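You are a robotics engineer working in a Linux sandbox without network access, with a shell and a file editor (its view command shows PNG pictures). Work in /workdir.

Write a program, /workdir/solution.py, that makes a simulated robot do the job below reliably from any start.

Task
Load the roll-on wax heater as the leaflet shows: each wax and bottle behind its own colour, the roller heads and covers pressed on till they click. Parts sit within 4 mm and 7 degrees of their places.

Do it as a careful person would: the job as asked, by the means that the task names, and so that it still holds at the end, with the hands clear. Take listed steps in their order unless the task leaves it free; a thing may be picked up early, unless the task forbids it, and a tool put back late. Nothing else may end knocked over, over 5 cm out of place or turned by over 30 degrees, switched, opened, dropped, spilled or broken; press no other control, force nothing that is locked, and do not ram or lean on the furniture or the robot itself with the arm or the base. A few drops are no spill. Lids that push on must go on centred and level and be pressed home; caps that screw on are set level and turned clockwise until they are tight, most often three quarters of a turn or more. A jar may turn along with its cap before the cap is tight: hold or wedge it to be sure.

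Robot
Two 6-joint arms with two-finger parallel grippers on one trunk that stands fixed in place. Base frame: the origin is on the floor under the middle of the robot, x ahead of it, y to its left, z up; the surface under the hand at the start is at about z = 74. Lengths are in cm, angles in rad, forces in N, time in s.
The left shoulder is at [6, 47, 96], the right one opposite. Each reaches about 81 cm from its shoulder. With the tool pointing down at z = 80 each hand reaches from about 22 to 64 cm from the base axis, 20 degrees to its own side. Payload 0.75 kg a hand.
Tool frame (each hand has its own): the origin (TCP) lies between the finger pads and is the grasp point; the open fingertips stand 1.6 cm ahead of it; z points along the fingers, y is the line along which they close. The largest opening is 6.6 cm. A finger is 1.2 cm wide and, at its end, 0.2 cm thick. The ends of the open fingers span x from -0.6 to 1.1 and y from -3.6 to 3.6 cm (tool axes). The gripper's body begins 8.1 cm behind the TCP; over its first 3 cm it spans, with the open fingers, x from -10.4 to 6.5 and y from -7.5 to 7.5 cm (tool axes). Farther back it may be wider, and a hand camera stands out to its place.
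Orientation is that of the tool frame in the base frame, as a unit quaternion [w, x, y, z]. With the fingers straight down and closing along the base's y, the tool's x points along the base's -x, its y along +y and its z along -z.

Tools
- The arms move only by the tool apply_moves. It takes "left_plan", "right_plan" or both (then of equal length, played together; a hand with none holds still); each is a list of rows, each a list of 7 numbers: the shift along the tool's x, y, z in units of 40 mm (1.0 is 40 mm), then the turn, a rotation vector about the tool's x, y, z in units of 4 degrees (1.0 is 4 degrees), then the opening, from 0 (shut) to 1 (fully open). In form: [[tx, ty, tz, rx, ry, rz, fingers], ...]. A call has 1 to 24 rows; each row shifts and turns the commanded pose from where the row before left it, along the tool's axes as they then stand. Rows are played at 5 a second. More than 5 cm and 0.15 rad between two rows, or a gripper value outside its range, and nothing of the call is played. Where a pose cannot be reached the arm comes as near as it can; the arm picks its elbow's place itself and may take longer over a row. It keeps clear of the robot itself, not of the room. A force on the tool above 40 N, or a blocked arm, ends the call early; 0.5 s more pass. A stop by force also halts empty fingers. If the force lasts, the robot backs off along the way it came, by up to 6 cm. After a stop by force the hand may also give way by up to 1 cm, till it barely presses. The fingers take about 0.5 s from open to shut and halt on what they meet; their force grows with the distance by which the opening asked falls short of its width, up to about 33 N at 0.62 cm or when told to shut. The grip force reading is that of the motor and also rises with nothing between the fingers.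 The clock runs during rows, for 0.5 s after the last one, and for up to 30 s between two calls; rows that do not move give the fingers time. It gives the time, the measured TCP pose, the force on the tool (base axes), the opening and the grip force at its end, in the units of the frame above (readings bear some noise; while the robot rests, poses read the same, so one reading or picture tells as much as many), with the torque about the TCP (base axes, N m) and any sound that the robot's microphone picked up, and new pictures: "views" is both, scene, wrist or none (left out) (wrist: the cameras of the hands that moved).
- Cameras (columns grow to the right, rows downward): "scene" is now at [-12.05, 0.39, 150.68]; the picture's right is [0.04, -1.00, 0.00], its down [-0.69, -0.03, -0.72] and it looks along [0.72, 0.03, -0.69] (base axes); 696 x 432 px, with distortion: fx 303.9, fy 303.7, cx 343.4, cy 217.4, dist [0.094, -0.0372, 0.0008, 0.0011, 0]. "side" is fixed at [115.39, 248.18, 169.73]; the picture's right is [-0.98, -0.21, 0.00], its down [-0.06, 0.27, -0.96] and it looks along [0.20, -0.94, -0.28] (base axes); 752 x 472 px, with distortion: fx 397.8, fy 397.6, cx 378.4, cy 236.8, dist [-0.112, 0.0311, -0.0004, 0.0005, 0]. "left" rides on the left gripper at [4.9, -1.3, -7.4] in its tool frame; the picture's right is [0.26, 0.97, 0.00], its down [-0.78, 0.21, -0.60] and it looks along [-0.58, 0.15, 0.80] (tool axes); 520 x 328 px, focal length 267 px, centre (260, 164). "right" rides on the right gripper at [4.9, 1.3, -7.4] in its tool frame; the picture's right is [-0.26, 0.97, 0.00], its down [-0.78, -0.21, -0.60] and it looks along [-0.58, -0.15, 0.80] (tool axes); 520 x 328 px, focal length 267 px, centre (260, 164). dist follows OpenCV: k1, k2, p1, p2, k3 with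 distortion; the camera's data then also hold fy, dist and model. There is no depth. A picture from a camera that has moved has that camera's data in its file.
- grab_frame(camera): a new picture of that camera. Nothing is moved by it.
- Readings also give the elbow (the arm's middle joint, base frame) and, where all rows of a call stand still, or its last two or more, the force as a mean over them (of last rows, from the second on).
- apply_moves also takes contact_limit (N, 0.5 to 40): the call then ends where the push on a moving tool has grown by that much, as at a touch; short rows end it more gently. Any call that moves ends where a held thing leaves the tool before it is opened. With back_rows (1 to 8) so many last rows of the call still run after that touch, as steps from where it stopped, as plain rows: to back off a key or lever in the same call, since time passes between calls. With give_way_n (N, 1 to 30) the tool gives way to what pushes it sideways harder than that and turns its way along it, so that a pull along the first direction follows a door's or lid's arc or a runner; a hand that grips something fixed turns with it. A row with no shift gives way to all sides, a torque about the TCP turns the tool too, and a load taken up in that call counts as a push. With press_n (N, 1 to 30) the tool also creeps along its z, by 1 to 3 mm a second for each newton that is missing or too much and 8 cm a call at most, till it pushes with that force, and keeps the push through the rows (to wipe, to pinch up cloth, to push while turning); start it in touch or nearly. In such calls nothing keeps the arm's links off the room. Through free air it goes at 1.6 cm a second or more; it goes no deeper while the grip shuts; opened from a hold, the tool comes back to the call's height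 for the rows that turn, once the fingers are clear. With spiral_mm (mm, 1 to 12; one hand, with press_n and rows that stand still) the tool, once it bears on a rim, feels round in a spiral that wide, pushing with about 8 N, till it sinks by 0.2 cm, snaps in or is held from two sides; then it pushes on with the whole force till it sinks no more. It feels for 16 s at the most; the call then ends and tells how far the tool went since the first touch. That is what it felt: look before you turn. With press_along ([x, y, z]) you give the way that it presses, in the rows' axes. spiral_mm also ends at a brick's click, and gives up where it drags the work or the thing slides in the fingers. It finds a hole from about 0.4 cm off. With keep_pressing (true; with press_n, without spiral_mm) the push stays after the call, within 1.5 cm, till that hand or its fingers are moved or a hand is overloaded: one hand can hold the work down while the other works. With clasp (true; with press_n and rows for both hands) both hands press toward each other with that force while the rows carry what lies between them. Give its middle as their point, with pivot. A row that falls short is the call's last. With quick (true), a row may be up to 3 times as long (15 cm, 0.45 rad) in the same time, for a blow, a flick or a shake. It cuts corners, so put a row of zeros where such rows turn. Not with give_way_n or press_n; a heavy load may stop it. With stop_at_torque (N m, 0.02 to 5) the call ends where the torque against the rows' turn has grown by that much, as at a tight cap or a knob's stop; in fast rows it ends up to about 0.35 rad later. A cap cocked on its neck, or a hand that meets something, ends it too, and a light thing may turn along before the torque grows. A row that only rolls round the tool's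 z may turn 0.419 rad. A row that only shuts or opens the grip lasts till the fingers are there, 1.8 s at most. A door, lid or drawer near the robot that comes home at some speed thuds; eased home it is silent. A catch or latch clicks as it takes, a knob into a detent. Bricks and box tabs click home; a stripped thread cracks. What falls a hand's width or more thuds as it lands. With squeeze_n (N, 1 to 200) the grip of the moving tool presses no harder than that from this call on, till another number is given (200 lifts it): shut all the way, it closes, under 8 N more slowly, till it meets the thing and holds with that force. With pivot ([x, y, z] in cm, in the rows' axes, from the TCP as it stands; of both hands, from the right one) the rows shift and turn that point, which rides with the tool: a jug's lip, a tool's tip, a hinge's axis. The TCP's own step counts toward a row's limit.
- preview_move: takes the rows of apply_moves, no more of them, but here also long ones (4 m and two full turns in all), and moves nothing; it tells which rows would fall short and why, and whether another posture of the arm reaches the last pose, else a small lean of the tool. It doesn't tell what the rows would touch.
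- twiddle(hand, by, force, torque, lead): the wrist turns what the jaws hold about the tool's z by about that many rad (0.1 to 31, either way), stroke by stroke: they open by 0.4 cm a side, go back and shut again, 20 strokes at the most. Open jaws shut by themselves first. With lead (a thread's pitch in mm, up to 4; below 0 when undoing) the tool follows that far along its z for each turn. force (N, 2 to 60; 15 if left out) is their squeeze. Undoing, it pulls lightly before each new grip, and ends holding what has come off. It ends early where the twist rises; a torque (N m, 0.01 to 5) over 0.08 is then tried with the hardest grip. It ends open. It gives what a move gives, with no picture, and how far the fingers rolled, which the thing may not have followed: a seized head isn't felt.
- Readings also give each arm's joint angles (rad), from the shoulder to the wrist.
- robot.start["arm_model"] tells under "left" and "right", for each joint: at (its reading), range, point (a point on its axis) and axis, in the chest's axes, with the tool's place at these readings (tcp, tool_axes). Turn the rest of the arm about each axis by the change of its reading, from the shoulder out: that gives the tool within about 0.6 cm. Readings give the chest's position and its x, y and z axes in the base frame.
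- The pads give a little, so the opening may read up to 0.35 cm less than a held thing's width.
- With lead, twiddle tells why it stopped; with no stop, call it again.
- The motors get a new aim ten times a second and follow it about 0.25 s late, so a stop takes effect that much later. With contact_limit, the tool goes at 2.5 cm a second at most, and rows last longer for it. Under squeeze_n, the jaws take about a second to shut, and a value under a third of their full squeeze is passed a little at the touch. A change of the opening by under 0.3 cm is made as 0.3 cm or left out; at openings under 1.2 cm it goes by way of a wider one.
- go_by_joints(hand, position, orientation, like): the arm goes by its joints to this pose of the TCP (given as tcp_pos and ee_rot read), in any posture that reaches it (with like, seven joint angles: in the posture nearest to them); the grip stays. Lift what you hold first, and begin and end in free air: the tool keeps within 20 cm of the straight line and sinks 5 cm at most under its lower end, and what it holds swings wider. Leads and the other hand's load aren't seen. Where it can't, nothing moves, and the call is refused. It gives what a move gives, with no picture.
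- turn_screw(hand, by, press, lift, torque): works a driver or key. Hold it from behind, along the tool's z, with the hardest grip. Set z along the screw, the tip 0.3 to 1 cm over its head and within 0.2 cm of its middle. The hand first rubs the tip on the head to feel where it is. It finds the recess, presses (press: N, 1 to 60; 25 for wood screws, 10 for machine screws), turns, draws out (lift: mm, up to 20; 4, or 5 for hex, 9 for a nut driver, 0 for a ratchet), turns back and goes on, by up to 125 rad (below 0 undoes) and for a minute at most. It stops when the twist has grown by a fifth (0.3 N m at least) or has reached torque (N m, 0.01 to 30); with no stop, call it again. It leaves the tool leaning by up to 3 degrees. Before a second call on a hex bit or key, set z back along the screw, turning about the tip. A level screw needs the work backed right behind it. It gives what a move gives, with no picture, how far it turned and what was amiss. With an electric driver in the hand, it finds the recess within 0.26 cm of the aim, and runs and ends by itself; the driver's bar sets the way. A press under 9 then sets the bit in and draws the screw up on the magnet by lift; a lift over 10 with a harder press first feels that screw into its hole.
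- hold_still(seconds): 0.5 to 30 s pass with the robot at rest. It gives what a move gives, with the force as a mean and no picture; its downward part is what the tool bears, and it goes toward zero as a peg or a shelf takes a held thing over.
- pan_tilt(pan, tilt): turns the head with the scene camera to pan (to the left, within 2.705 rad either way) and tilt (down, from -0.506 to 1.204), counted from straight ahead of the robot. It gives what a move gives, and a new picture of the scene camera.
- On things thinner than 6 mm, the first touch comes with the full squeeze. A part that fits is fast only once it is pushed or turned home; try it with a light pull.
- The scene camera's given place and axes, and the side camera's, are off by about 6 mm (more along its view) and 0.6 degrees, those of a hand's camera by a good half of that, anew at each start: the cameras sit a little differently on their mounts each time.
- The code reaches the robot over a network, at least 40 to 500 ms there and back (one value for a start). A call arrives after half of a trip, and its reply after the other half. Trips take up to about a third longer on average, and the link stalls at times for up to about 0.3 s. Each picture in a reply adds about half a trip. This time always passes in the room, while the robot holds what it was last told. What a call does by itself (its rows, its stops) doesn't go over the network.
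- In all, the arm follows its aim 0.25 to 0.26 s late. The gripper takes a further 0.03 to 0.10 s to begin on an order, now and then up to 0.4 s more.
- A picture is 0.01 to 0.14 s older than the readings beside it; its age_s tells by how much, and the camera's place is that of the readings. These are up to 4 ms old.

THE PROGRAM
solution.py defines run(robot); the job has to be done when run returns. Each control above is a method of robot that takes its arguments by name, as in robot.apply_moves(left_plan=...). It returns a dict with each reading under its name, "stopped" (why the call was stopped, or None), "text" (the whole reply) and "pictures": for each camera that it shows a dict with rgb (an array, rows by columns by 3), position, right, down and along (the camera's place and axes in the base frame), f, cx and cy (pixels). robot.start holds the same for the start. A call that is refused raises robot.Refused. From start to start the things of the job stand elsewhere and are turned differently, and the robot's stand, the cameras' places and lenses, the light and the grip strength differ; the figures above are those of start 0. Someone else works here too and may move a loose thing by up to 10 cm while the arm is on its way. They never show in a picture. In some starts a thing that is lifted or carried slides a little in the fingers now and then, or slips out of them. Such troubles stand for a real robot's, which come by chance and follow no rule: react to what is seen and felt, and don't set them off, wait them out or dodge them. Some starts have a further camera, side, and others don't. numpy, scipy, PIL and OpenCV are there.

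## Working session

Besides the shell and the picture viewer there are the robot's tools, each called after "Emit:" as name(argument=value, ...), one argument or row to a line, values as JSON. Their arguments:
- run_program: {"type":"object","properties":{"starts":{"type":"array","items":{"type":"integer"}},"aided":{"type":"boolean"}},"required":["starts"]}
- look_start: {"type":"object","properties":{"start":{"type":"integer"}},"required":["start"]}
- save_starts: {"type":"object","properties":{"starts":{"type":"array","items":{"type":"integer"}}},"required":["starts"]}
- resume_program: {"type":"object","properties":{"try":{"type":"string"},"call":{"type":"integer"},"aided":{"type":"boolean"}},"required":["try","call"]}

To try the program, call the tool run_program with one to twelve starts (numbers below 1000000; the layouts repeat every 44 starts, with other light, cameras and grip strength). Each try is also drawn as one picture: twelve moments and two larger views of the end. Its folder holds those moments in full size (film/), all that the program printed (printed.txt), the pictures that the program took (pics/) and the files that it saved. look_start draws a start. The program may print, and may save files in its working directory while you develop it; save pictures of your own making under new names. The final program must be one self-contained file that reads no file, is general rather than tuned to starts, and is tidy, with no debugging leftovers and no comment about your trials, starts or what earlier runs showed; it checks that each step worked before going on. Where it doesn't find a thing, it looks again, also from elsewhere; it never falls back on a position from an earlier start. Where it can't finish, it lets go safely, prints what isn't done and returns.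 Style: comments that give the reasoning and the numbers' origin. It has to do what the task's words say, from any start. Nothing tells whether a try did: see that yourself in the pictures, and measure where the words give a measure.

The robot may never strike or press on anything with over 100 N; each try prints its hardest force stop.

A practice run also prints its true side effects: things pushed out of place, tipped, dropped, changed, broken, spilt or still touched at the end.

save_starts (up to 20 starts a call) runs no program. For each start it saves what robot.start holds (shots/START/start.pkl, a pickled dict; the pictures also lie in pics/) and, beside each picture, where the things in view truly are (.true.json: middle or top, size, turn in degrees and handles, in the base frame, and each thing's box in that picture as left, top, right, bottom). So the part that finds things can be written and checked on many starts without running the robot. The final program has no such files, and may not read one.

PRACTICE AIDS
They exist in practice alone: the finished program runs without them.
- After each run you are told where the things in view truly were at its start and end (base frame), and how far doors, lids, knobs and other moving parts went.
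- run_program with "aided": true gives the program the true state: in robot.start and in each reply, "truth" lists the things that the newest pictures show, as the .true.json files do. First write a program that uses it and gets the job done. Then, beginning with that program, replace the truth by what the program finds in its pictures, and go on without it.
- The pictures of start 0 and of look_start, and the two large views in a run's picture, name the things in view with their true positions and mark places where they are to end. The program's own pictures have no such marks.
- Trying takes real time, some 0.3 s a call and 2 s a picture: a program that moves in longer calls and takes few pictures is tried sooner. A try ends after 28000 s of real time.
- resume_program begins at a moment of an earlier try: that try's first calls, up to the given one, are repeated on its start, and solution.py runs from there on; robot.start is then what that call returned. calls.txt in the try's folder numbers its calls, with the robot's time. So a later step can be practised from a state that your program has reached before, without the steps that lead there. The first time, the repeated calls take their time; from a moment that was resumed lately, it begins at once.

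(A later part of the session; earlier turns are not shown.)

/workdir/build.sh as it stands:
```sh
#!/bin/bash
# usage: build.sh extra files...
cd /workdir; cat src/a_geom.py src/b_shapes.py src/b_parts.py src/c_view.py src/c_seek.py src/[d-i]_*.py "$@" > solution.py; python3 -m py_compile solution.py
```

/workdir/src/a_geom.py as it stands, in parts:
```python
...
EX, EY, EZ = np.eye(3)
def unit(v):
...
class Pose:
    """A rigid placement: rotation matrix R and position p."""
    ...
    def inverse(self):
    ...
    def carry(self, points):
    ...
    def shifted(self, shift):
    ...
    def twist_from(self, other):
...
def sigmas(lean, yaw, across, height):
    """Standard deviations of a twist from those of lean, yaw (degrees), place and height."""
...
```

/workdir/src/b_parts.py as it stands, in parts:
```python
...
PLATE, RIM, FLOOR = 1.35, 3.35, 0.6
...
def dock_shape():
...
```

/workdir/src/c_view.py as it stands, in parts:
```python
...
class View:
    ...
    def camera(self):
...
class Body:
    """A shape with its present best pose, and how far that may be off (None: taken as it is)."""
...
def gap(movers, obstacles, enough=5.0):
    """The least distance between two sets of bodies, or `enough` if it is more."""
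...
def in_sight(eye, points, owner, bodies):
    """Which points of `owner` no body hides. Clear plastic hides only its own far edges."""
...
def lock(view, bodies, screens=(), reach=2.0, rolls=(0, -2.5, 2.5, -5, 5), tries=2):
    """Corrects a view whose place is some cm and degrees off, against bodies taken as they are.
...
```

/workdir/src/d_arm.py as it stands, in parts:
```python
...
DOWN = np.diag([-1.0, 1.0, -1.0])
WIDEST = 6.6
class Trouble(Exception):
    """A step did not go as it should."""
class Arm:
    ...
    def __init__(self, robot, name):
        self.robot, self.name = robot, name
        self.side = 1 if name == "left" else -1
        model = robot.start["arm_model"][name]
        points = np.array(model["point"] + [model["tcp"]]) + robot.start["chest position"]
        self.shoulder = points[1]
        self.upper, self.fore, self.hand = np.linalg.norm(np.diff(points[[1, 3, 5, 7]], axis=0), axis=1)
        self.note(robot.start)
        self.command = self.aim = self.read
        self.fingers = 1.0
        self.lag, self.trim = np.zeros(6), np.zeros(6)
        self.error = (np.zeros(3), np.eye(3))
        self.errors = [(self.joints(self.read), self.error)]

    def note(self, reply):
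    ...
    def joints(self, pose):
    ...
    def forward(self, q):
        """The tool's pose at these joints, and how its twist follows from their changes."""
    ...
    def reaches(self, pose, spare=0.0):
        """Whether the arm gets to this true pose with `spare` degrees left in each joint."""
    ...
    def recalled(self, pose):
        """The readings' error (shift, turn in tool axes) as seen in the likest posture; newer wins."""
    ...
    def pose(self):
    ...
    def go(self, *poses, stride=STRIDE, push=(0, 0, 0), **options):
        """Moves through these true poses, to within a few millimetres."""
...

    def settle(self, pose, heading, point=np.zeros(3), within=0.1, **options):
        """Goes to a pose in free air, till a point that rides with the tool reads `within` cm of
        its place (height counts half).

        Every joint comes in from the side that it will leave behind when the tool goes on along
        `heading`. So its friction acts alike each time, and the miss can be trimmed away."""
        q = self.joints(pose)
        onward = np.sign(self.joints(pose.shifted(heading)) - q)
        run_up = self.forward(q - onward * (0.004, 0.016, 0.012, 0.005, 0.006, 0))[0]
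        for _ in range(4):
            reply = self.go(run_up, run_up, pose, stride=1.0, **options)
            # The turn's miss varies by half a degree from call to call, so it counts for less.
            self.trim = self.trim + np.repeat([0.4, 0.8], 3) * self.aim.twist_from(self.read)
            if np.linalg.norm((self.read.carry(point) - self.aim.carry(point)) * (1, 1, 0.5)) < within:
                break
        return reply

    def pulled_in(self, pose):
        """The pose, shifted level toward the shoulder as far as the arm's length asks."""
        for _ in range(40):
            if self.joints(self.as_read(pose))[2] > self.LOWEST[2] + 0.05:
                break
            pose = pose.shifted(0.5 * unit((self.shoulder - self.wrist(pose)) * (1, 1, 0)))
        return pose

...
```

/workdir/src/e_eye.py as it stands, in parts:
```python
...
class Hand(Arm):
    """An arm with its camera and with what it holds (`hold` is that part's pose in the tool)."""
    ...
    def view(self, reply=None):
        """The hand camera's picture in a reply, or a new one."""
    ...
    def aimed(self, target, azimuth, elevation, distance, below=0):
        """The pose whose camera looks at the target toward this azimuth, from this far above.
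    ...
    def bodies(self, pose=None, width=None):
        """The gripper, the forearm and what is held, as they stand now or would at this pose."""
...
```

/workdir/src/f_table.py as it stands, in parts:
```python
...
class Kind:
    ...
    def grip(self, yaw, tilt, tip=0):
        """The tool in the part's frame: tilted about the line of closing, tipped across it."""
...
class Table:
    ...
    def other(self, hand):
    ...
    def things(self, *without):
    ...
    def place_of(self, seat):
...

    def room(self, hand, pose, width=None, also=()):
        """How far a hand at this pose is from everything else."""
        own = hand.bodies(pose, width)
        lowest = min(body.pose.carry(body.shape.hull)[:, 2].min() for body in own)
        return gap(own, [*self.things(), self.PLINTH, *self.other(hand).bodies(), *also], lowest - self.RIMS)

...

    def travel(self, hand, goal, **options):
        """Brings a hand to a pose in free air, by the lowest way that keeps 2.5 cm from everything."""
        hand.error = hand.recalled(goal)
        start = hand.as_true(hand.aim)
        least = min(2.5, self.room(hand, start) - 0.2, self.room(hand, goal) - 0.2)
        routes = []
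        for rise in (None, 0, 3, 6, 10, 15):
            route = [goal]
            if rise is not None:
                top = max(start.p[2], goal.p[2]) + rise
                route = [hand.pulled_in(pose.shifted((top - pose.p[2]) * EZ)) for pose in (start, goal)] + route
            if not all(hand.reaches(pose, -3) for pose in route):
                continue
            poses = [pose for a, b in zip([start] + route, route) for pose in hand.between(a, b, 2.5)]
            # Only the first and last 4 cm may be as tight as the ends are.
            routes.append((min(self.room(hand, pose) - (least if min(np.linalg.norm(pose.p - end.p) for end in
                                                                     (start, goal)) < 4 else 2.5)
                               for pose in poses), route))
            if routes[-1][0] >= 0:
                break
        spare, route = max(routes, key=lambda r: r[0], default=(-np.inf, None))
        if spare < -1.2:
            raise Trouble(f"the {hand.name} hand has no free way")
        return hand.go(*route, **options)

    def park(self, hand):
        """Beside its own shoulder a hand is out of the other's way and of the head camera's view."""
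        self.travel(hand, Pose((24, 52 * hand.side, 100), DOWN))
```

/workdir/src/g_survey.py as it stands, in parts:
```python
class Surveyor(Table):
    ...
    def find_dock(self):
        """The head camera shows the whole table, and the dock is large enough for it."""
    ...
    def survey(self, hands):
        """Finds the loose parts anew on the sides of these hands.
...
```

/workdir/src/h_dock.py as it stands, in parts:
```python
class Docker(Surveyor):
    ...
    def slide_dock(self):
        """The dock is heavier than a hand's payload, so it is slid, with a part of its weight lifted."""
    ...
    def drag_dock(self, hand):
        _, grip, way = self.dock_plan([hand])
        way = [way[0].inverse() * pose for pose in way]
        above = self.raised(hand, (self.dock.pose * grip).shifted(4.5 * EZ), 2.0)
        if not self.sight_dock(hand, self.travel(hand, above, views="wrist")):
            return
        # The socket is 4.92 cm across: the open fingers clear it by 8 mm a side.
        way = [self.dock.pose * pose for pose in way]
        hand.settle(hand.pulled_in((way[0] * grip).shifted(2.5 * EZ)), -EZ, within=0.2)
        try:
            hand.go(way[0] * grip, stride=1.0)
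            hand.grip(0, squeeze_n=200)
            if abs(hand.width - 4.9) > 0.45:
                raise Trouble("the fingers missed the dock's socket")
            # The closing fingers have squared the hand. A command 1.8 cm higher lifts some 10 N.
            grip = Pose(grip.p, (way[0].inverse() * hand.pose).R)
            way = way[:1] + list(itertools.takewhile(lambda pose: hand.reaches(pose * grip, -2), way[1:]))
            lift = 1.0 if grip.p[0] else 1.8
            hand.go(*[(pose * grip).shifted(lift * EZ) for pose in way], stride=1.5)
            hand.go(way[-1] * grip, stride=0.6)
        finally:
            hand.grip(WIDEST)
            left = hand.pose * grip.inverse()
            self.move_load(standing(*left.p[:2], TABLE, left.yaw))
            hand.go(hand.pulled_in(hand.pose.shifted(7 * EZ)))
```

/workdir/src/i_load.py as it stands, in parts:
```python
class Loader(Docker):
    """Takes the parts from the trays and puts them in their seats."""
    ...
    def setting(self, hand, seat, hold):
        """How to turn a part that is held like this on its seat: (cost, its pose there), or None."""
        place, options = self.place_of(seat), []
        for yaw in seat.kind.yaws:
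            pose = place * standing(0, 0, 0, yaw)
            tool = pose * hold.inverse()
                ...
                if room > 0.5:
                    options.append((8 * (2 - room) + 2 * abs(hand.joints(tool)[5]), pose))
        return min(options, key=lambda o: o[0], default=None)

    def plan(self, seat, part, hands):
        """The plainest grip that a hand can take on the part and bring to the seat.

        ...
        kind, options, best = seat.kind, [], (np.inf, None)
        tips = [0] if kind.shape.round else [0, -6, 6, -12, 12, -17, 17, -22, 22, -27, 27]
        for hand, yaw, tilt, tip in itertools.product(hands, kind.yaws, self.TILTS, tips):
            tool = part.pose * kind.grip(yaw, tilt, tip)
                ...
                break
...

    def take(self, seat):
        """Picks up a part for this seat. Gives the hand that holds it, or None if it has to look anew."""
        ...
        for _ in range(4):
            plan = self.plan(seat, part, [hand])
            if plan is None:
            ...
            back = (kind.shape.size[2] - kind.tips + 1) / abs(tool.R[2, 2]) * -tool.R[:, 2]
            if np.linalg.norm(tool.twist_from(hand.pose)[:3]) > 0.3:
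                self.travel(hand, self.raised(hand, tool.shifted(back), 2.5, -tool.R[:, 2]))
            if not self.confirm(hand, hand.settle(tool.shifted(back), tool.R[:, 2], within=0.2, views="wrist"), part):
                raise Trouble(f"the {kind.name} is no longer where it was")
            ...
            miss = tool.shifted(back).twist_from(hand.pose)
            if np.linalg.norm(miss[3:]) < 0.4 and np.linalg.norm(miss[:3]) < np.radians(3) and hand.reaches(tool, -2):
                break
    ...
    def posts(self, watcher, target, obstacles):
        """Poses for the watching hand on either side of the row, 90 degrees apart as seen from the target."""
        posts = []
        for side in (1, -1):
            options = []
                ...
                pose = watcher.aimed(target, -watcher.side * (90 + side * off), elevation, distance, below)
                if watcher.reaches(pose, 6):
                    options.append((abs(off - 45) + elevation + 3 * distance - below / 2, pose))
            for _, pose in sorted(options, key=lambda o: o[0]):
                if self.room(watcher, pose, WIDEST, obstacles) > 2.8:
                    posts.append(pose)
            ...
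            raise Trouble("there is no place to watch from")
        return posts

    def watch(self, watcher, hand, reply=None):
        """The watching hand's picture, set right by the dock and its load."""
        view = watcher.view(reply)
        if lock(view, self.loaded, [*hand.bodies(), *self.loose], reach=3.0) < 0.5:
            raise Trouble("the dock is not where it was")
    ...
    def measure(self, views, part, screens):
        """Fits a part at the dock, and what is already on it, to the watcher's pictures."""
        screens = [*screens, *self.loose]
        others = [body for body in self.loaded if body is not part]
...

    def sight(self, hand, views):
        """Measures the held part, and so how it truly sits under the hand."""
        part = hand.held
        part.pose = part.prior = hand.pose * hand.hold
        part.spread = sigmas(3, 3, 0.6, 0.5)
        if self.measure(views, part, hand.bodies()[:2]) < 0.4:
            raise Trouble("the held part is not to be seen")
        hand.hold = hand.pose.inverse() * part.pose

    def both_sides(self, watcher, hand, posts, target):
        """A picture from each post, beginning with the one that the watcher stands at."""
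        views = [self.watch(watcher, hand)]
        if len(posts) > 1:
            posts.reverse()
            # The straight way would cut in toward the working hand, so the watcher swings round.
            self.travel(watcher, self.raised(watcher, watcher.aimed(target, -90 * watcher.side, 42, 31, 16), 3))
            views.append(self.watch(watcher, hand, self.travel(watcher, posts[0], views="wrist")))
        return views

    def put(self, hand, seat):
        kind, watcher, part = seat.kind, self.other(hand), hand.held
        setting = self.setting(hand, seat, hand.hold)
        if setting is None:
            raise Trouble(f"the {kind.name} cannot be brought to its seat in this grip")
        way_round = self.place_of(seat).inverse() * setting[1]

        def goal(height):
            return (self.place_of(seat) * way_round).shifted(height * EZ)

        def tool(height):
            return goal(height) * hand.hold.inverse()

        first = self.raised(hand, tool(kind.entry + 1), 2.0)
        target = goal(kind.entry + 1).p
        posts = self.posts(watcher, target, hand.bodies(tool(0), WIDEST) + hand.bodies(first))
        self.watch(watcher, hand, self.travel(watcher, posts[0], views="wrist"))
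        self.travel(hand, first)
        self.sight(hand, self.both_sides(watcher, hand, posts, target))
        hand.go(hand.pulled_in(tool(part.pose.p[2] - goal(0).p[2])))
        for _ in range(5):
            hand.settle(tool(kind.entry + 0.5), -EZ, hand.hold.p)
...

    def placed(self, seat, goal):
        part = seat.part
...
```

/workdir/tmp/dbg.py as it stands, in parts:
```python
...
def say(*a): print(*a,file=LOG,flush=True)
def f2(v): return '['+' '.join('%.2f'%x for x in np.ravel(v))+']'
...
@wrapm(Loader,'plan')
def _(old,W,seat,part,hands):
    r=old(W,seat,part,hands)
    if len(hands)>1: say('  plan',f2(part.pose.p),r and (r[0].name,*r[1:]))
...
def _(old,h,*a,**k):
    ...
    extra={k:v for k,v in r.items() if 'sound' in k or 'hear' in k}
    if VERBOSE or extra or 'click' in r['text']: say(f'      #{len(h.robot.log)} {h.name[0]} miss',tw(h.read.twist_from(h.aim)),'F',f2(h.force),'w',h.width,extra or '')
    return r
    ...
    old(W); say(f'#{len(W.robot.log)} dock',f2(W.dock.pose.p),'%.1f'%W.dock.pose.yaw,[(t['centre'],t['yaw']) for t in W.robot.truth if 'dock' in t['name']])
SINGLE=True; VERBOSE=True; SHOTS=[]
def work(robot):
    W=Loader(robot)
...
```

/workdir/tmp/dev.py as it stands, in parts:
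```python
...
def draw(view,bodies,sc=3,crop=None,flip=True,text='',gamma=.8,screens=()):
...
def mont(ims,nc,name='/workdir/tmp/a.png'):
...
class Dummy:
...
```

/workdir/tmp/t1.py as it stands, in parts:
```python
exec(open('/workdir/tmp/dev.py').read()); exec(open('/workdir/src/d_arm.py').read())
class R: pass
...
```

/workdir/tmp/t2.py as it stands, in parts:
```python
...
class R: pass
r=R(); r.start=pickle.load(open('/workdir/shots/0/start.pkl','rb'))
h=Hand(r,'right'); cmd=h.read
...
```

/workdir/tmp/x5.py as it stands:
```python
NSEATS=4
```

View /workdir/runs/009_start0/m0085.jpg

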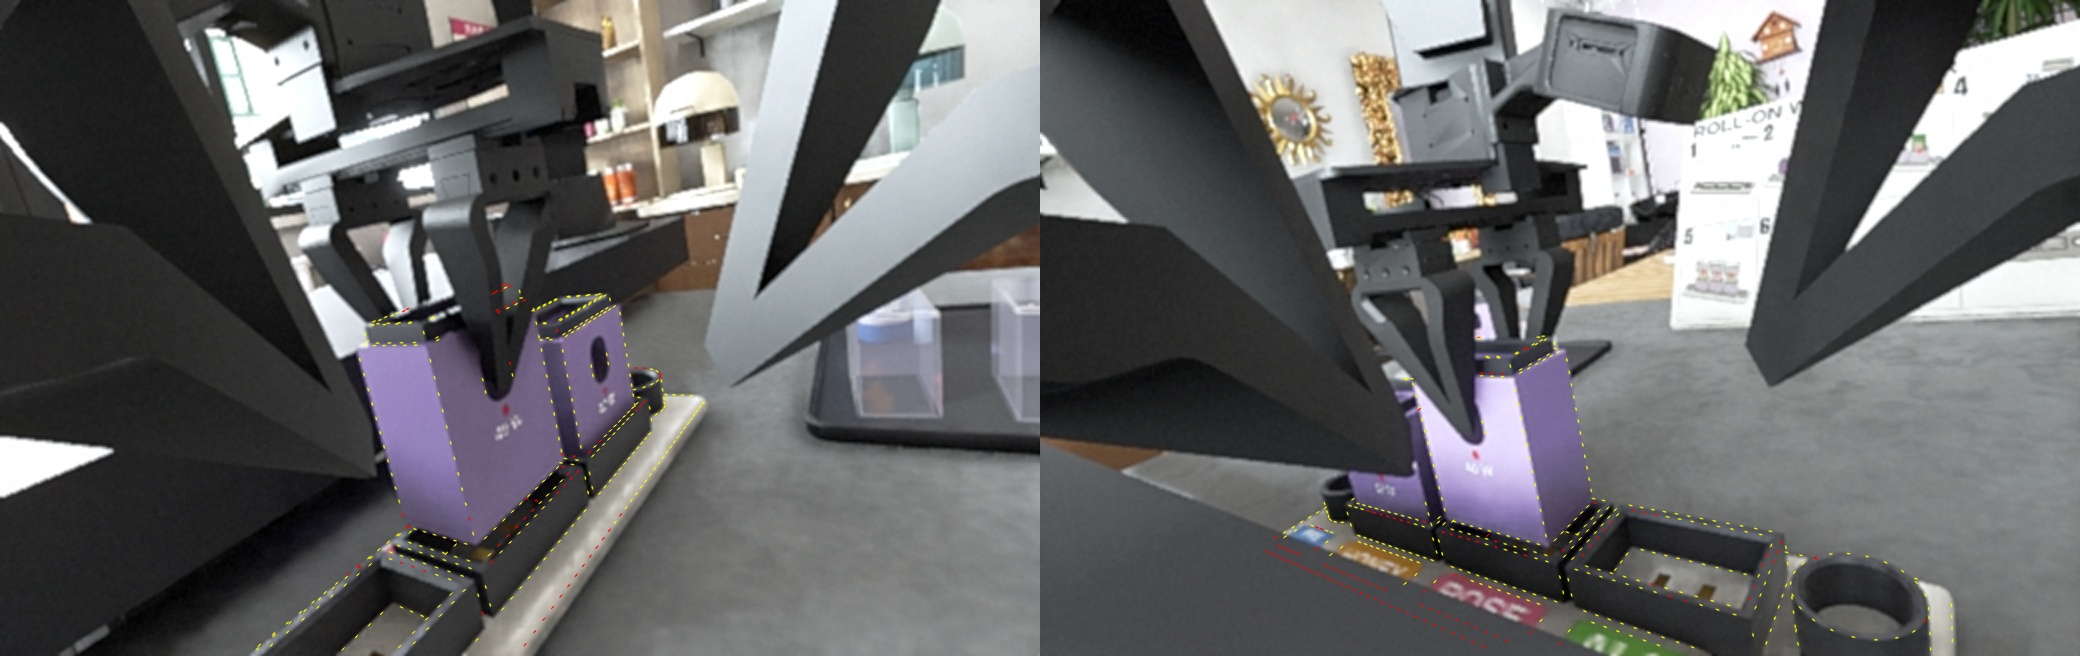

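```bash
cd /workdir && python3 - <<'EOF'
s=open('src/f_table.py').read()
a=s.index("    def room("); b=s.index("    def travel(")
s=s[:a]+'''    def room(self, hand, pose, others=None):
        """How far a hand at this pose is from all things and from the other hand, or from `others`."""
        own = hand.bodies(pose)
        others = self.other(hand).bodies() if others is None else others
        lowest = min(body.pose.carry(body.shape.hull)[:, 2].min() for body in own)
        return gap(own, [*self.things(), self.PLINTH, *others], min(lowest - self.RIMS, 5))

    def raised(self, hand, pose, room, way=EZ, others=()):
        """The pose, moved along `way` till the hand has this much room."""
        for height in np.arange(0, 22, 0.5):
            higher = hand.pulled_in(pose.shifted(height * way))
            if self.room(hand, higher, others) >= room:
                break
        return higher

'''+s[b:]
s=s.replace('''        self.travel(hand, Pose((24, 52 * hand.side, 100), DOWN))''','''        place = Pose((24, 52 * hand.side, 100), DOWN)
        if np.linalg.norm(hand.pose.p - place.p) > 3:
            self.travel(hand, place)''')
open('src/f_table.py','w').write(s)

s=open('src/d_arm.py').read()
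a=s.index("    def settle("); b=s.index("    def pulled_in(")
s=s[:a]+'''    def run_up(self, pose, heading):
        """Poses by which every joint comes to `pose` from the side that it leaves behind when the
        tool goes on along `heading`. So its friction and its play act alike each time."""
        q = self.joints(pose)
        onward = np.sign(self.joints(pose.shifted(heading)) - q)
        back = self.forward(q - onward * (0.004, 0.016, 0.012, 0.005, 0.006, 0))[0]
        return back, back, pose

    def settle(self, pose, heading, times=1, **options):
        """Comes to a pose in free air so many times, and trims away the mean of the misses.

        Each call ends about 1 mm and 0.3 degrees off by chance, so a later miss counts for less."""
        for count in range(times):
            reply = self.go(*self.run_up(pose, heading), stride=1.0, **(options if count == times - 1 else {}))
            self.trim = self.trim + self.aim.twist_from(self.read) / (self.trimmed + 1.3)
            self.trimmed = min(self.trimmed + 1, 2)
        return reply

'''+s[b:]
s=s.replace("        self.lag, self.trim = np.zeros(6), np.zeros(6)\n","        self.lag, self.trim, self.trimmed = np.zeros(6), np.zeros(6), 0\n")
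s=s.replace('''> 12:
            self.trim = np.zeros(6)''','''> 12:
            self.trim, self.trimmed = np.zeros(6), 0''')
open('src/d_arm.py','w').write(s)
s=open('src/h_dock.py').read()
s=s.replace(", -EZ, within=0.2)",", -EZ)")
open('src/h_dock.py','w').write(s)

s=open('src/i_load.py').read()
s=s.replace('tool.R[:, 2], within=0.2, views','tool.R[:, 2], views')
s=s.replace("np.linalg.norm(miss[3:]) < 0.4 and","np.linalg.norm(miss[3:]) < 0.7 and")
s=s.replace("self.room(watcher, pose, WIDEST, obstacles) > 2.8","self.room(watcher, pose, obstacles) > 2.8")
s=s.replace('''        return posts

''','''        return sorted(posts, key=lambda pose: np.linalg.norm(pose.p - watcher.pose.p))

''')
s=s.replace("[*hand.bodies(), *self.loose], reach=3.0)","[*hand.bodies(), *self.loose, self.PLINTH], reach=3.0)")
s=s.replace("screens = [*screens, *self.loose]","screens = [*screens, *self.loose, self.PLINTH]")
a=s.index("    def sight(")
s=s[:a]+'''    def sight(self, hand, views):
        """Measures the held part, and so how it truly sits under the hand. Gives the surprise.

        One picture tells little along its line of sight; there the last measurement holds."""
        part = hand.held
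        part.pose = part.prior = hand.pose * hand.hold
        part.spread = sigmas(3, 3, 0.6, 0.5) if len(views) > 1 else sigmas(0.7, 0.7, 0.08, 0.08)
        if self.measure(views, part, hand.bodies()[:2]) < 0.4:
            raise Trouble("the held part is not to be seen")
        hand.hold = hand.pose.inverse() * part.pose
        return part.pose.twist_from(part.prior)

    def both_sides(self, watcher, hand, posts, target):
        """A picture from each post, beginning with the one that the watcher stands at."""
        views = [self.watch(watcher, hand)]
        if len(posts) > 1:
            posts.reverse()
            # The straight way would cut in toward the working hand, so the watcher swings round.
            middle = watcher.aimed(target, -90 * watcher.side, 42, 29, 16)
            self.travel(watcher, self.raised(watcher, middle, 3, unit(middle.p - target), hand.bodies()))
            views.append(self.watch(watcher, hand, self.travel(watcher, posts[0], views="wrist")))
        return views

    def put(self, hand, seat):
        kind, watcher, part = seat.kind, self.other(hand), hand.held
        setting = self.setting(hand, seat, hand.hold)
        if setting is None:
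            raise Trouble(f"the {kind.name} cannot be brought to its seat in this grip")
        way_round = self.place_of(seat).inverse() * setting[1]

        def goal(height):
            return (self.place_of(seat) * way_round).shifted(height * EZ)

        def tool(height):
            return goal(height) * hand.hold.inverse()

        first = self.raised(hand, tool(kind.entry + 1), 2.0)
        target = goal(kind.entry + 1).p
        posts = self.posts(watcher, target, hand.bodies(tool(0), WIDEST) + hand.bodies(first))
        self.travel(watcher, posts[0])
        self.travel(hand, first)
        self.sight(hand, self.both_sides(watcher, hand, posts, target))
        hand.go(hand.pulled_in(tool(part.pose.p[2] - goal(0).p[2])), tool(kind.entry + 1.2), stride=1.5)
        hover, doubtful = kind.entry + 0.5, False
        for _ in range(8):
            hand.settle(tool(hover), -EZ, 1 if hand.trimmed else 2)
            views = self.both_sides(watcher, hand, posts, target) if doubtful else [self.watch(watcher, hand)]
            surprise = self.sight(hand, views)
            doubtful = np.linalg.norm(surprise[3:]) > 0.25 or np.linalg.norm(surprise[:3]) > np.radians(1.5)
            if doubtful:
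                continue
            depth = max(kind.entry - 0.7, 0)
            hand.go(*hand.run_up(tool(hover), -EZ), tool(depth), stride=0.5)
            self.sight(hand, [self.watch(watcher, hand)])
            if part.pose.p[2] - goal(kind.entry).p[2] < -0.25:
                break
            hand.go(tool(hover), stride=0.5)
            doubtful = True
        else:
            raise Trouble(f"the {kind.name} does not go in")
        hand.go(tool(0), stride=0.6)
        for push in ((6, 10, 14, 18, 22, 26) if kind.clicks else (4,)):
            reply = hand.go(tool(0), push=-push * EZ)
            self.sight(hand, [self.watch(watcher, hand)])
            if "click" in reply["text"]:
                break
        hand.go(tool(0))
        hand.grip(WIDEST)
        hand.held, seat.part = None, part
        hand.go(self.raised(hand, hand.pose, 2.5), stride=1.5)
        part.prior, part.spread = goal(0), sigmas(1, 2, 0.3, 0.4)
        self.measure(self.both_sides(watcher, hand, posts, target), part, hand.bodies())
        self.placed(seat, goal(0))

'''+s[s.index("    def placed("):]
open('src/i_load.py','w').write(s)

s=open('tmp/dbg.py').read()
a=s.index("def work(")
s=s[:a]+'''def snapshot(W):
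    P=lambda p:(p.p.tolist(),p.R.tolist())
    idx=lambda b:[i for i,x in enumerate(W.seats) if x.kind.shape is b.shape][0]
    return dict(model=W.robot.start['arm_model'],dock=P(W.dock.pose),loose=[(idx(b),P(b.pose),W.hands.index(b.finder),float(b.score)) for b in W.loose],
        seats=[(x.part and P(x.part.pose),x.done) for x in W.seats],
        hands=[(P(h.mount),float(h.mount_support),[e.tolist() for e in h.error],[(q.tolist(),[x.tolist() for x in e]) for q,e in h.errors],h.lag.tolist(),P(h.command),P(h.aim)) for h in W.hands])
def restore(robot,S):
    robot.start=dict(robot.start,arm_model=S['model'],pictures=dict(left=None,right=None)); robot.last=robot.start
    cal=Hand.calibrate; Hand.calibrate=lambda h,p:None; W=JOB(robot); Hand.calibrate=cal
    W.dock=Body(dock_shape(),Pose(*S['dock']))
    for i,p,f,sc in S['loose']:
        b=Body(W.seats[i].kind.shape,Pose(*p),W.STANDING); b.finder=W.hands[f]; b.score=sc; W.loose.append(b)
    for x,(p,d) in zip(W.seats,S['seats']):
        if p: x.part=Body(x.kind.shape,Pose(*p),sigmas(0.2,0.7,0.04,0.03))
        x.done=d
    A=np.array
    for h,(m,ms,e,es,lag,c,a) in zip(W.hands,S['hands']):
        h.mount=Pose(*m); h.mount_support=ms; h.error=tuple(map(A,e)); h.errors=[(A(q),tuple(map(A,x))) for q,x in es]; h.lag=A(lag); h.command=Pose(*c); h.aim=Pose(*a)
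    return W
STATE=None; JOB=Loader
def work(robot):
    try:
        if STATE: W=restore(robot,STATE)
        else:
            W=Loader(robot)
            W.find_dock(); W.survey(W.hands); say('survey',[(f2(b.pose.p[:2]),round(float(b.score),2)) for b in W.loose],time.process_time())
            W.slide_dock()
        for seat in W.seats[:NSEATS]:
            if seat.done: continue
            say(f'#{len(robot.log)} SEAT',seat.name,'t',robot.last['time'],'cpu %.0f'%time.process_time())
            open('state_%s.txt'%seat.name.replace(' ','_'),'w').write(repr((robot.last['time'],snapshot(W))))
            W.put(W.take(seat),seat)
        for h in W.hands: W.park(h)
    except Exception as e:
        import traceback; say(traceback.format_exc()); print(repr(e))
    finally:
        pickle.dump(SHOTS,open('shots.pkl','wb'))
NSEATS=14
'''
s=s.replace("    if VERBOSE or extra","    if (VERBOSE and h.held) or extra").replace("SINGLE=True","SINGLE=False")
open('tmp/dbg.py','w').write(s)
EOF
cat > tmp/res.py <<'EOF'
# usage: res.py run_dir seat_name [extra lines]  -> writes tmp/x5.py and tells the call to resume from
import sys,re
t,S=eval(open(f'/workdir/runs/{sys.argv[1]}/state_{sys.argv[2]}.txt').read())
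open('/workdir/tmp/x5.py','w').write(f'STATE={S!r}\n'+'\n'.join(sys.argv[3:])+'\n')
print([l for l in open(f'/workdir/runs/{sys.argv[1]}/calls.txt') if abs(float(l.split()[1])-t)<.06][-1:],t)
EOF
echo 'NSEATS=14' > tmp/x5.py; ./build.sh tmp/spy.py tmp/dbg.py tmp/x5.py
```

```text
(no output)
```

Emit:
run_program(
  starts=[0],
  aided=true,
)

```text
start 0: the program ran to its end; ended at 220 s after 67 calls; force stops 0; side effects: wax heater1 is still touched; wax heater1 does not stay where it was left; picture: runs/010_start0/film.png
truly, at the start (base frame, cm): wax heater dock middle [50.2, -6.1, 75.7], turned 23.0 degrees; wax hand piece middle [48.4, 31.3, 78.7], turned -90.0 degrees; honey wax cartridge middle [58.0, -44.2, 79.7], turned -87.0 degrees; wax hand piece middle [55.3, 31.8, 78.7], turned -87.0 degrees; rose wax cartridge middle [64.9, -44.4, 79.7], turned -91.0 degrees; wax hand piece middle [62.2, 32.2, 78.7], turned -84.0 degrees; aloe wax cartridge middle [51.1, -43.9, 79.7], turned -95.0 degrees; wax cleanser bottle middle [41.5, 31.2, 79.2], turned -96.0 degrees; wax oil bottle middle [44.2, -43.9, 79.2], turned -82.0 degrees; roller head middle [44.6, -32.9, 75.8], turned -97.0 degrees; heater cover middle [42.2, 20.2, 77.4], turned -82.0 degrees; roller head middle [51.5, -33.2, 75.8], turned -91.0 degrees; heater cover middle [49.1, 20.7, 77.4], turned -87.0 degrees; roller head middle [58.4, -33.5, 75.8], turned -85.0 degrees; heater cover middle [56.0, 21.1, 77.4], turned -92.0 degrees; heater tray middle [52.1, 26.4, 74.6], turned -86.0 degrees
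truly, at the end (base frame, cm): wax heater dock middle [27.4, -0.8, 75.7], turned -90.0 degrees; wax hand piece middle [28.2, 7.2, 79.6], turned -90.0 degrees; honey wax cartridge middle [58.0, -44.2, 79.7], turned -87.0 degrees; wax hand piece middle [29.1, 0.1, 88.8], turned 90.0 degrees; rose wax cartridge middle [64.9, -44.4, 79.7], turned -91.0 degrees; wax hand piece middle [62.2, 32.2, 78.7], turned -84.0 degrees; aloe wax cartridge middle [51.1, -43.9, 79.7], turned -95.0 degrees; wax cleanser bottle middle [41.5, 31.2, 79.2], turned -96.0 degrees; wax oil bottle middle [44.2, -43.9, 79.2], turned -82.0 degrees; roller head middle [44.6, -32.9, 75.8], turned -97.0 degrees; heater cover middle [42.2, 20.2, 77.4], turned -82.0 degrees; roller head middle [51.5, -33.2, 75.8], turned -91.0 degrees; heater cover middle [49.1, 20.7, 77.4], turned -87.0 degrees; roller head middle [58.4, -33.5, 75.8], turned -85.0 degrees; heater cover middle [56.0, 21.1, 77.4], turned -92.0 degrees; heater tray middle [52.1, 26.4, 74.6], turned -86.0 degrees
Trouble('the dock is not where it was')
```

```bash
cd /workdir; sed -n '/SEAT aloe cartridge/,$p' runs/010_start0/debug.txt | cut -c1-175 | sed 's/^ *//' | head -90
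```

```text
(no output)
```

```bash
cd /workdir; sed -n '/SEAT/,$p' runs/010_start0/debug.txt | cut -c1-175 | sed 's/^ *//' | head -60; ls runs/010_start0/pics | tail -4; python3 - <<'EOF'
import cv2,glob,numpy as np
f=sorted(glob.glob('/workdir/runs/010_start0/pics/*.png'))[-2:]
cv2.imwrite('/workdir/tmp/a.png',np.hstack([cv2.resize(cv2.imread(x)[::-1,::-1],None,fx=1.5,fy=1.5) for x in f]))
EOF
```

```text
#26 SEAT honey hand piece t 110.9 cpu 45
plan [48.39 31.24 74.38] ('left', 180, 0, 0)
#27 confirm True r[0.08 0.01 -0.91] p[0.30 -0.12 -0.09] err [0.12 0.32 0.55] [0.34 -0.66 0.17]
#30 confirm True r[-0.03 0.01 0.46] p[-0.32 -0.03 0.12] err [0.01 -0.01 -0.02] [-3.52 -1.00 -0.01]
#33 confirm True r[0.32 0.01 -0.47] p[0.25 -0.17 -0.04] err [0.13 0.27 0.40] [0.61 -0.94 0.33]
#36 l miss r[0.42 0.72 -0.15] p[-0.06 0.06 -0.40] F [0.80 0.50 -3.80] w 3.72 
#39 l miss r[-0.37 -0.12 -0.38] p[0.05 -0.13 0.15] F [1.10 -0.60 1.60] w 3.72 
#42 v2 mid [-9.10 1.80 9.60] foot [-9.16 1.77 5.35] yaw 2.1 lean 0.8 sup 0.75/154 true mid [-9.20 1.80 9.50] yaw 2 tilt 1 | chg r[1.13 0.47 2.53] p[0.95 1.33 -0.14]
#43 l miss r[-0.04 -0.13 -0.54] p[0.02 0.08 -0.06] F [0.00 1.90 -1.40] w 3.72 
#44 l miss r[-0.12 -0.04 -0.54] p[-0.05 0.08 0.16] F [0.90 -1.00 1.10] w 3.72 
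#45 l miss r[0.12 0.03 -0.13] p[0.02 -0.07 0.00] F [-0.20 -0.10 0.90] w 3.72 
#46 v1 mid [-8.00 0.79 8.15] foot [-7.99 0.78 3.90] yaw -0.4 lean 0.2 sup 0.69/77 true mid [-8.10 0.80 8.10] yaw 0 tilt 0 | chg r[-0.24 0.07 -0.30] p[0.00 0.04 0.04]
#47 l miss r[-0.21 -0.14 0.38] p[-0.02 0.01 0.08] F [0.20 -2.00 1.50] w 3.72 
#48 v1 mid [-8.01 0.76 6.99] foot [-8.00 0.77 2.74] yaw 0.2 lean 0.1 sup 0.64/64 true mid [-8.10 0.80 7.00] yaw 0 tilt 0 | chg r[0.15 0.07 -0.17] p[0.02 0.01 0.01]
#49 l miss r[-0.15 -0.15 0.21] p[0.00 -0.02 0.06] F [-0.80 -1.00 6.40] w 3.72 
#50 l miss r[-0.15 -0.15 0.21] p[0.00 -0.02 0.05] F [0.90 -1.30 12.60] w 3.72 
#51 v1 mid [-8.01 0.76 5.66] foot [-7.98 0.78 1.41] yaw 0.1 lean 0.5 sup 0.62/60 true mid [-8.10 0.80 5.70] yaw 0 tilt 0 | chg r[-0.32 -0.13 -0.09] p[0.01 0.01 0.01]
#52 l miss r[0.11 -0.04 -0.03] p[0.06 -0.02 0.10] F [-1.80 1.40 0.20] w 3.72 
#53 l miss r[0.02 -0.12 0.45] p[0.06 -0.04 0.10] F [-0.90 2.20 1.60] w 6.59 
#57 v2 mid [-8.01 0.77 5.64] foot [-7.99 0.77 1.39] yaw 0.2 lean 0.2 sup 0.75/153 true mid [-8.00 0.80 5.60] yaw 0 tilt 0 | chg r[0.28 0.30 0.08] p[-0.01 0.02 -0.02]
#57 SEAT rose hand piece t 191.9 cpu 51
plan [55.79 31.22 74.53] ('left', 0, 0, 0)
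#59 confirm True r[0.06 -0.14 0.49] p[-0.57 0.32 0.11] err [0.01 -0.02 0.16] [-3.76 -0.75 -0.33]
#60 confirm True r[0.00 -0.04 0.15] p[0.05 -0.06 0.00] err [0.00 -0.01 0.13] [-3.08 -0.73 -0.25]
#63 l miss r[0.17 1.13 -0.74] p[-0.13 -0.05 -0.55] F [0.50 -0.40 -3.10] w 3.72 
#66 l miss r[-0.02 0.10 -0.41] p[-0.01 0.16 0.03] F [0.20 -0.10 0.40] w 3.72 
Traceback (most recent call last):
File "solution.py", line 1662, in work
W.put(W.take(seat),seat)
~~~~~^^^^^^^^^^^^^^^^^^^
File "solution.py", line 1505, in put
self.sight(hand, self.both_sides(watcher, hand, posts, target))
~~~~~~~~~~~~~~~^^^^^^^^^^^^^^^^^^^^^^^^^^^^^^
File "solution.py", line 1478, in both_sides
views = [self.watch(watcher, hand)]
~~~~~~~~~~^^^^^^^^^^^^^^^
File "solution.py", line 1448, in watch
raise Trouble("the dock is not where it was")
<run_path>.Trouble: the dock is not where it was

084_left.json
084_left.png
093_right.json
093_right.png
```

View /workdir/tmp/a.png

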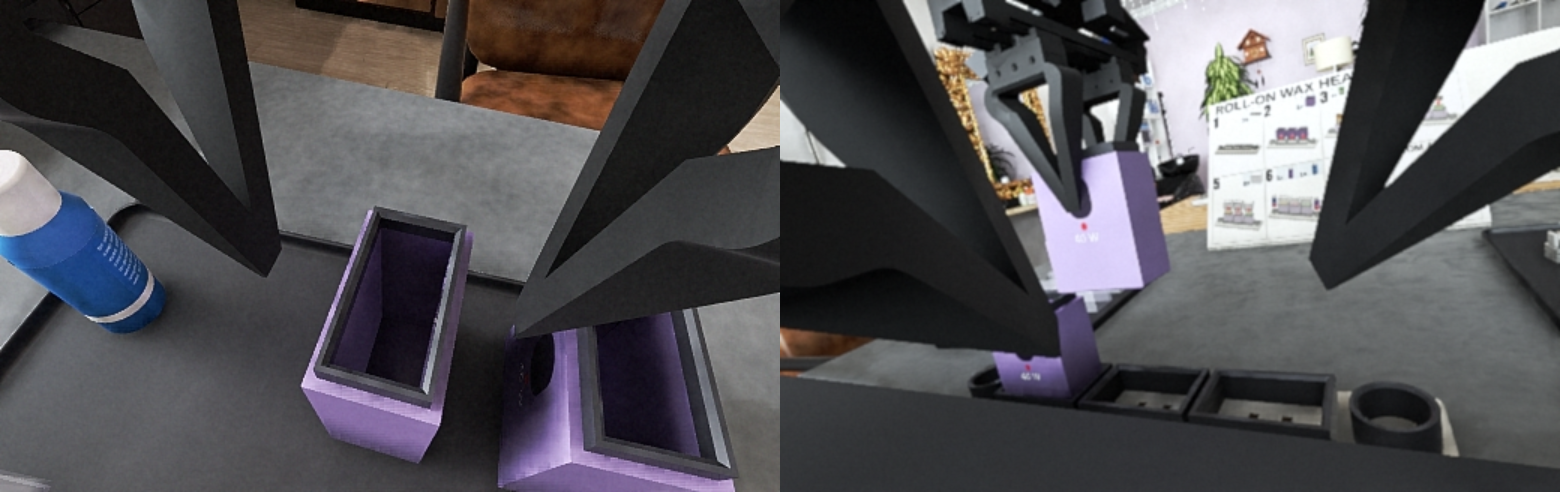

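```bash
cd /workdir && cat >> tmp/dev.py <<'EOF'
def restored(run,seat):
    src=open('/workdir/tmp/dbg.py').read(); a=src.index('def restore('); b=src.index('STATE=None')
    g=dict(globals(),JOB=globals().get('Job',Loader)); exec(src[a:b],g)
    t,S=eval(open(f'/workdir/runs/{run}/state_{seat}.txt').read())
    log=pickle.load(open(f'/workdir/runs/{run}/log.pkl','rb'))
    st=pickle.load(open('/workdir/shots/0/start.pkl','rb'))
    r=[r for r in log if r.get('time')==t][-1]
    return g['restore'](Dummy(dict(st,**{k:v for k,v in r.items() if k!='pictures'})),S),log
EOF
cat > tmp/t14.py <<'EOF'
exec(open('/workdir/tmp/dev.py').read())
W,log=restored('010_start0','rose_hand_piece'); h=W.hands[1]
for r in log[57:]:
    if 'right_tcp_pos' in r: h.note(r)
h.error=h.recalled(h.read)
v=h.view(log[-1]); print(v.camera.p)
ims=[draw(v,W.loaded,2,screens=[W.PLINTH])]
print(lock(v,W.loaded,[W.PLINTH],reach=3),v.frame.twist_from(v.prior))
ims.append(draw(v,W.loaded,2,screens=[W.PLINTH])); mont(ims,2)
for r in log[26:33]: print(r['left_joint angles'])
EOF
python3 tmp/t14.py
```

```text
[  8.95 -14.99  91.53]
0.4547505356628321 [ 0.01  0.01  0.01  0.05  0.02 -0.04]
[0.347, 0.428, 0.0, 1.585, 0.052, 1.127, -1.288]
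[0.354, 0.459, 0.0, 1.567, 0.023, 1.121, 1.522]
[0.354, 0.464, 0.0, 1.566, 0.021, 1.119, 1.864]
[0.354, 0.485, 0.0, 1.585, 0.016, 1.073, 1.876]
[0.367, 0.485, 0.0, 1.592, -0.012, 1.091, -0.881]
[0.37, 0.485, 0.0, 1.592, -0.016, 1.093, -1.234]
[0.374, 0.485, 0.0, 1.606, -0.014, 1.051, -1.236]
```

```bash
cd /workdir && python3 - <<'EOF'
s=open('src/i_load.py').read()
s=s.replace("def plan(self, seat, part, hands):","def plan(self, seat, part, hands, yaws=None):")
s=s.replace("itertools.product(hands, kind.yaws, self.TILTS, tips)","itertools.product(hands, yaws or kind.yaws, self.TILTS, tips)")
s=s.replace("plan = self.plan(seat, part, [hand])","plan = self.plan(seat, part, [hand], [yaw])")
s=s.replace('''            if np.linalg.norm(tool.twist_from(hand.pose)[:3]) > 0.3:
                self.travel(hand, self.raised(hand, tool.shifted(back), 2.5, -tool.R[:, 2]))
''','')
s=s.replace('''                    options.append((8 * (2 - room) + 2 * abs(hand.joints(tool)[5]), pose))''','''                    # The gripper's long side is best turned away from the other hand, which watches.
                    options.append((8 * (2 - room) + 2 * abs(hand.joints(tool)[5]) + 2 * hand.side * tool.R[1, 0], pose))''')
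s=s.replace('''                if watcher.reaches(pose, 6):
''','''                if watcher.reaches(pose, 6) and in_sight(pose.carry(watcher.mount.p), labels, None, [self.PLINTH]).all():
''')
s=s.replace('''        posts = []
        for side''','''        posts, labels = [], self.dock.pose.carry([(0, -4.6, PLATE)])
        for side''')
s=s.replace("self.PLINTH], reach=3.0) < 0.5:","self.PLINTH], reach=3.0) < 0.38:")
open('src/i_load.py','w').write(s)
s=open('tmp/dbg.py').read()
s=s.replace("def _(old,W,seat,part,hands):\n    r=old(W,seat,part,hands)","def _(old,W,seat,part,hands,*a):\n    r=old(W,seat,part,hands,*a)")
open('tmp/dbg.py','w').write(s)
EOF
python3 tmp/res.py 010_start0 rose_hand_piece; ./build.sh tmp/spy.py tmp/dbg.py tmp/x5.py; tail -3 runs/010_start0/calls.txt
```

```text
['57 191.9 s apply_moves\n'] 191.9
65 216.6 s apply_moves
66 219.3 s apply_moves
67 219.6 s grab_frame
```

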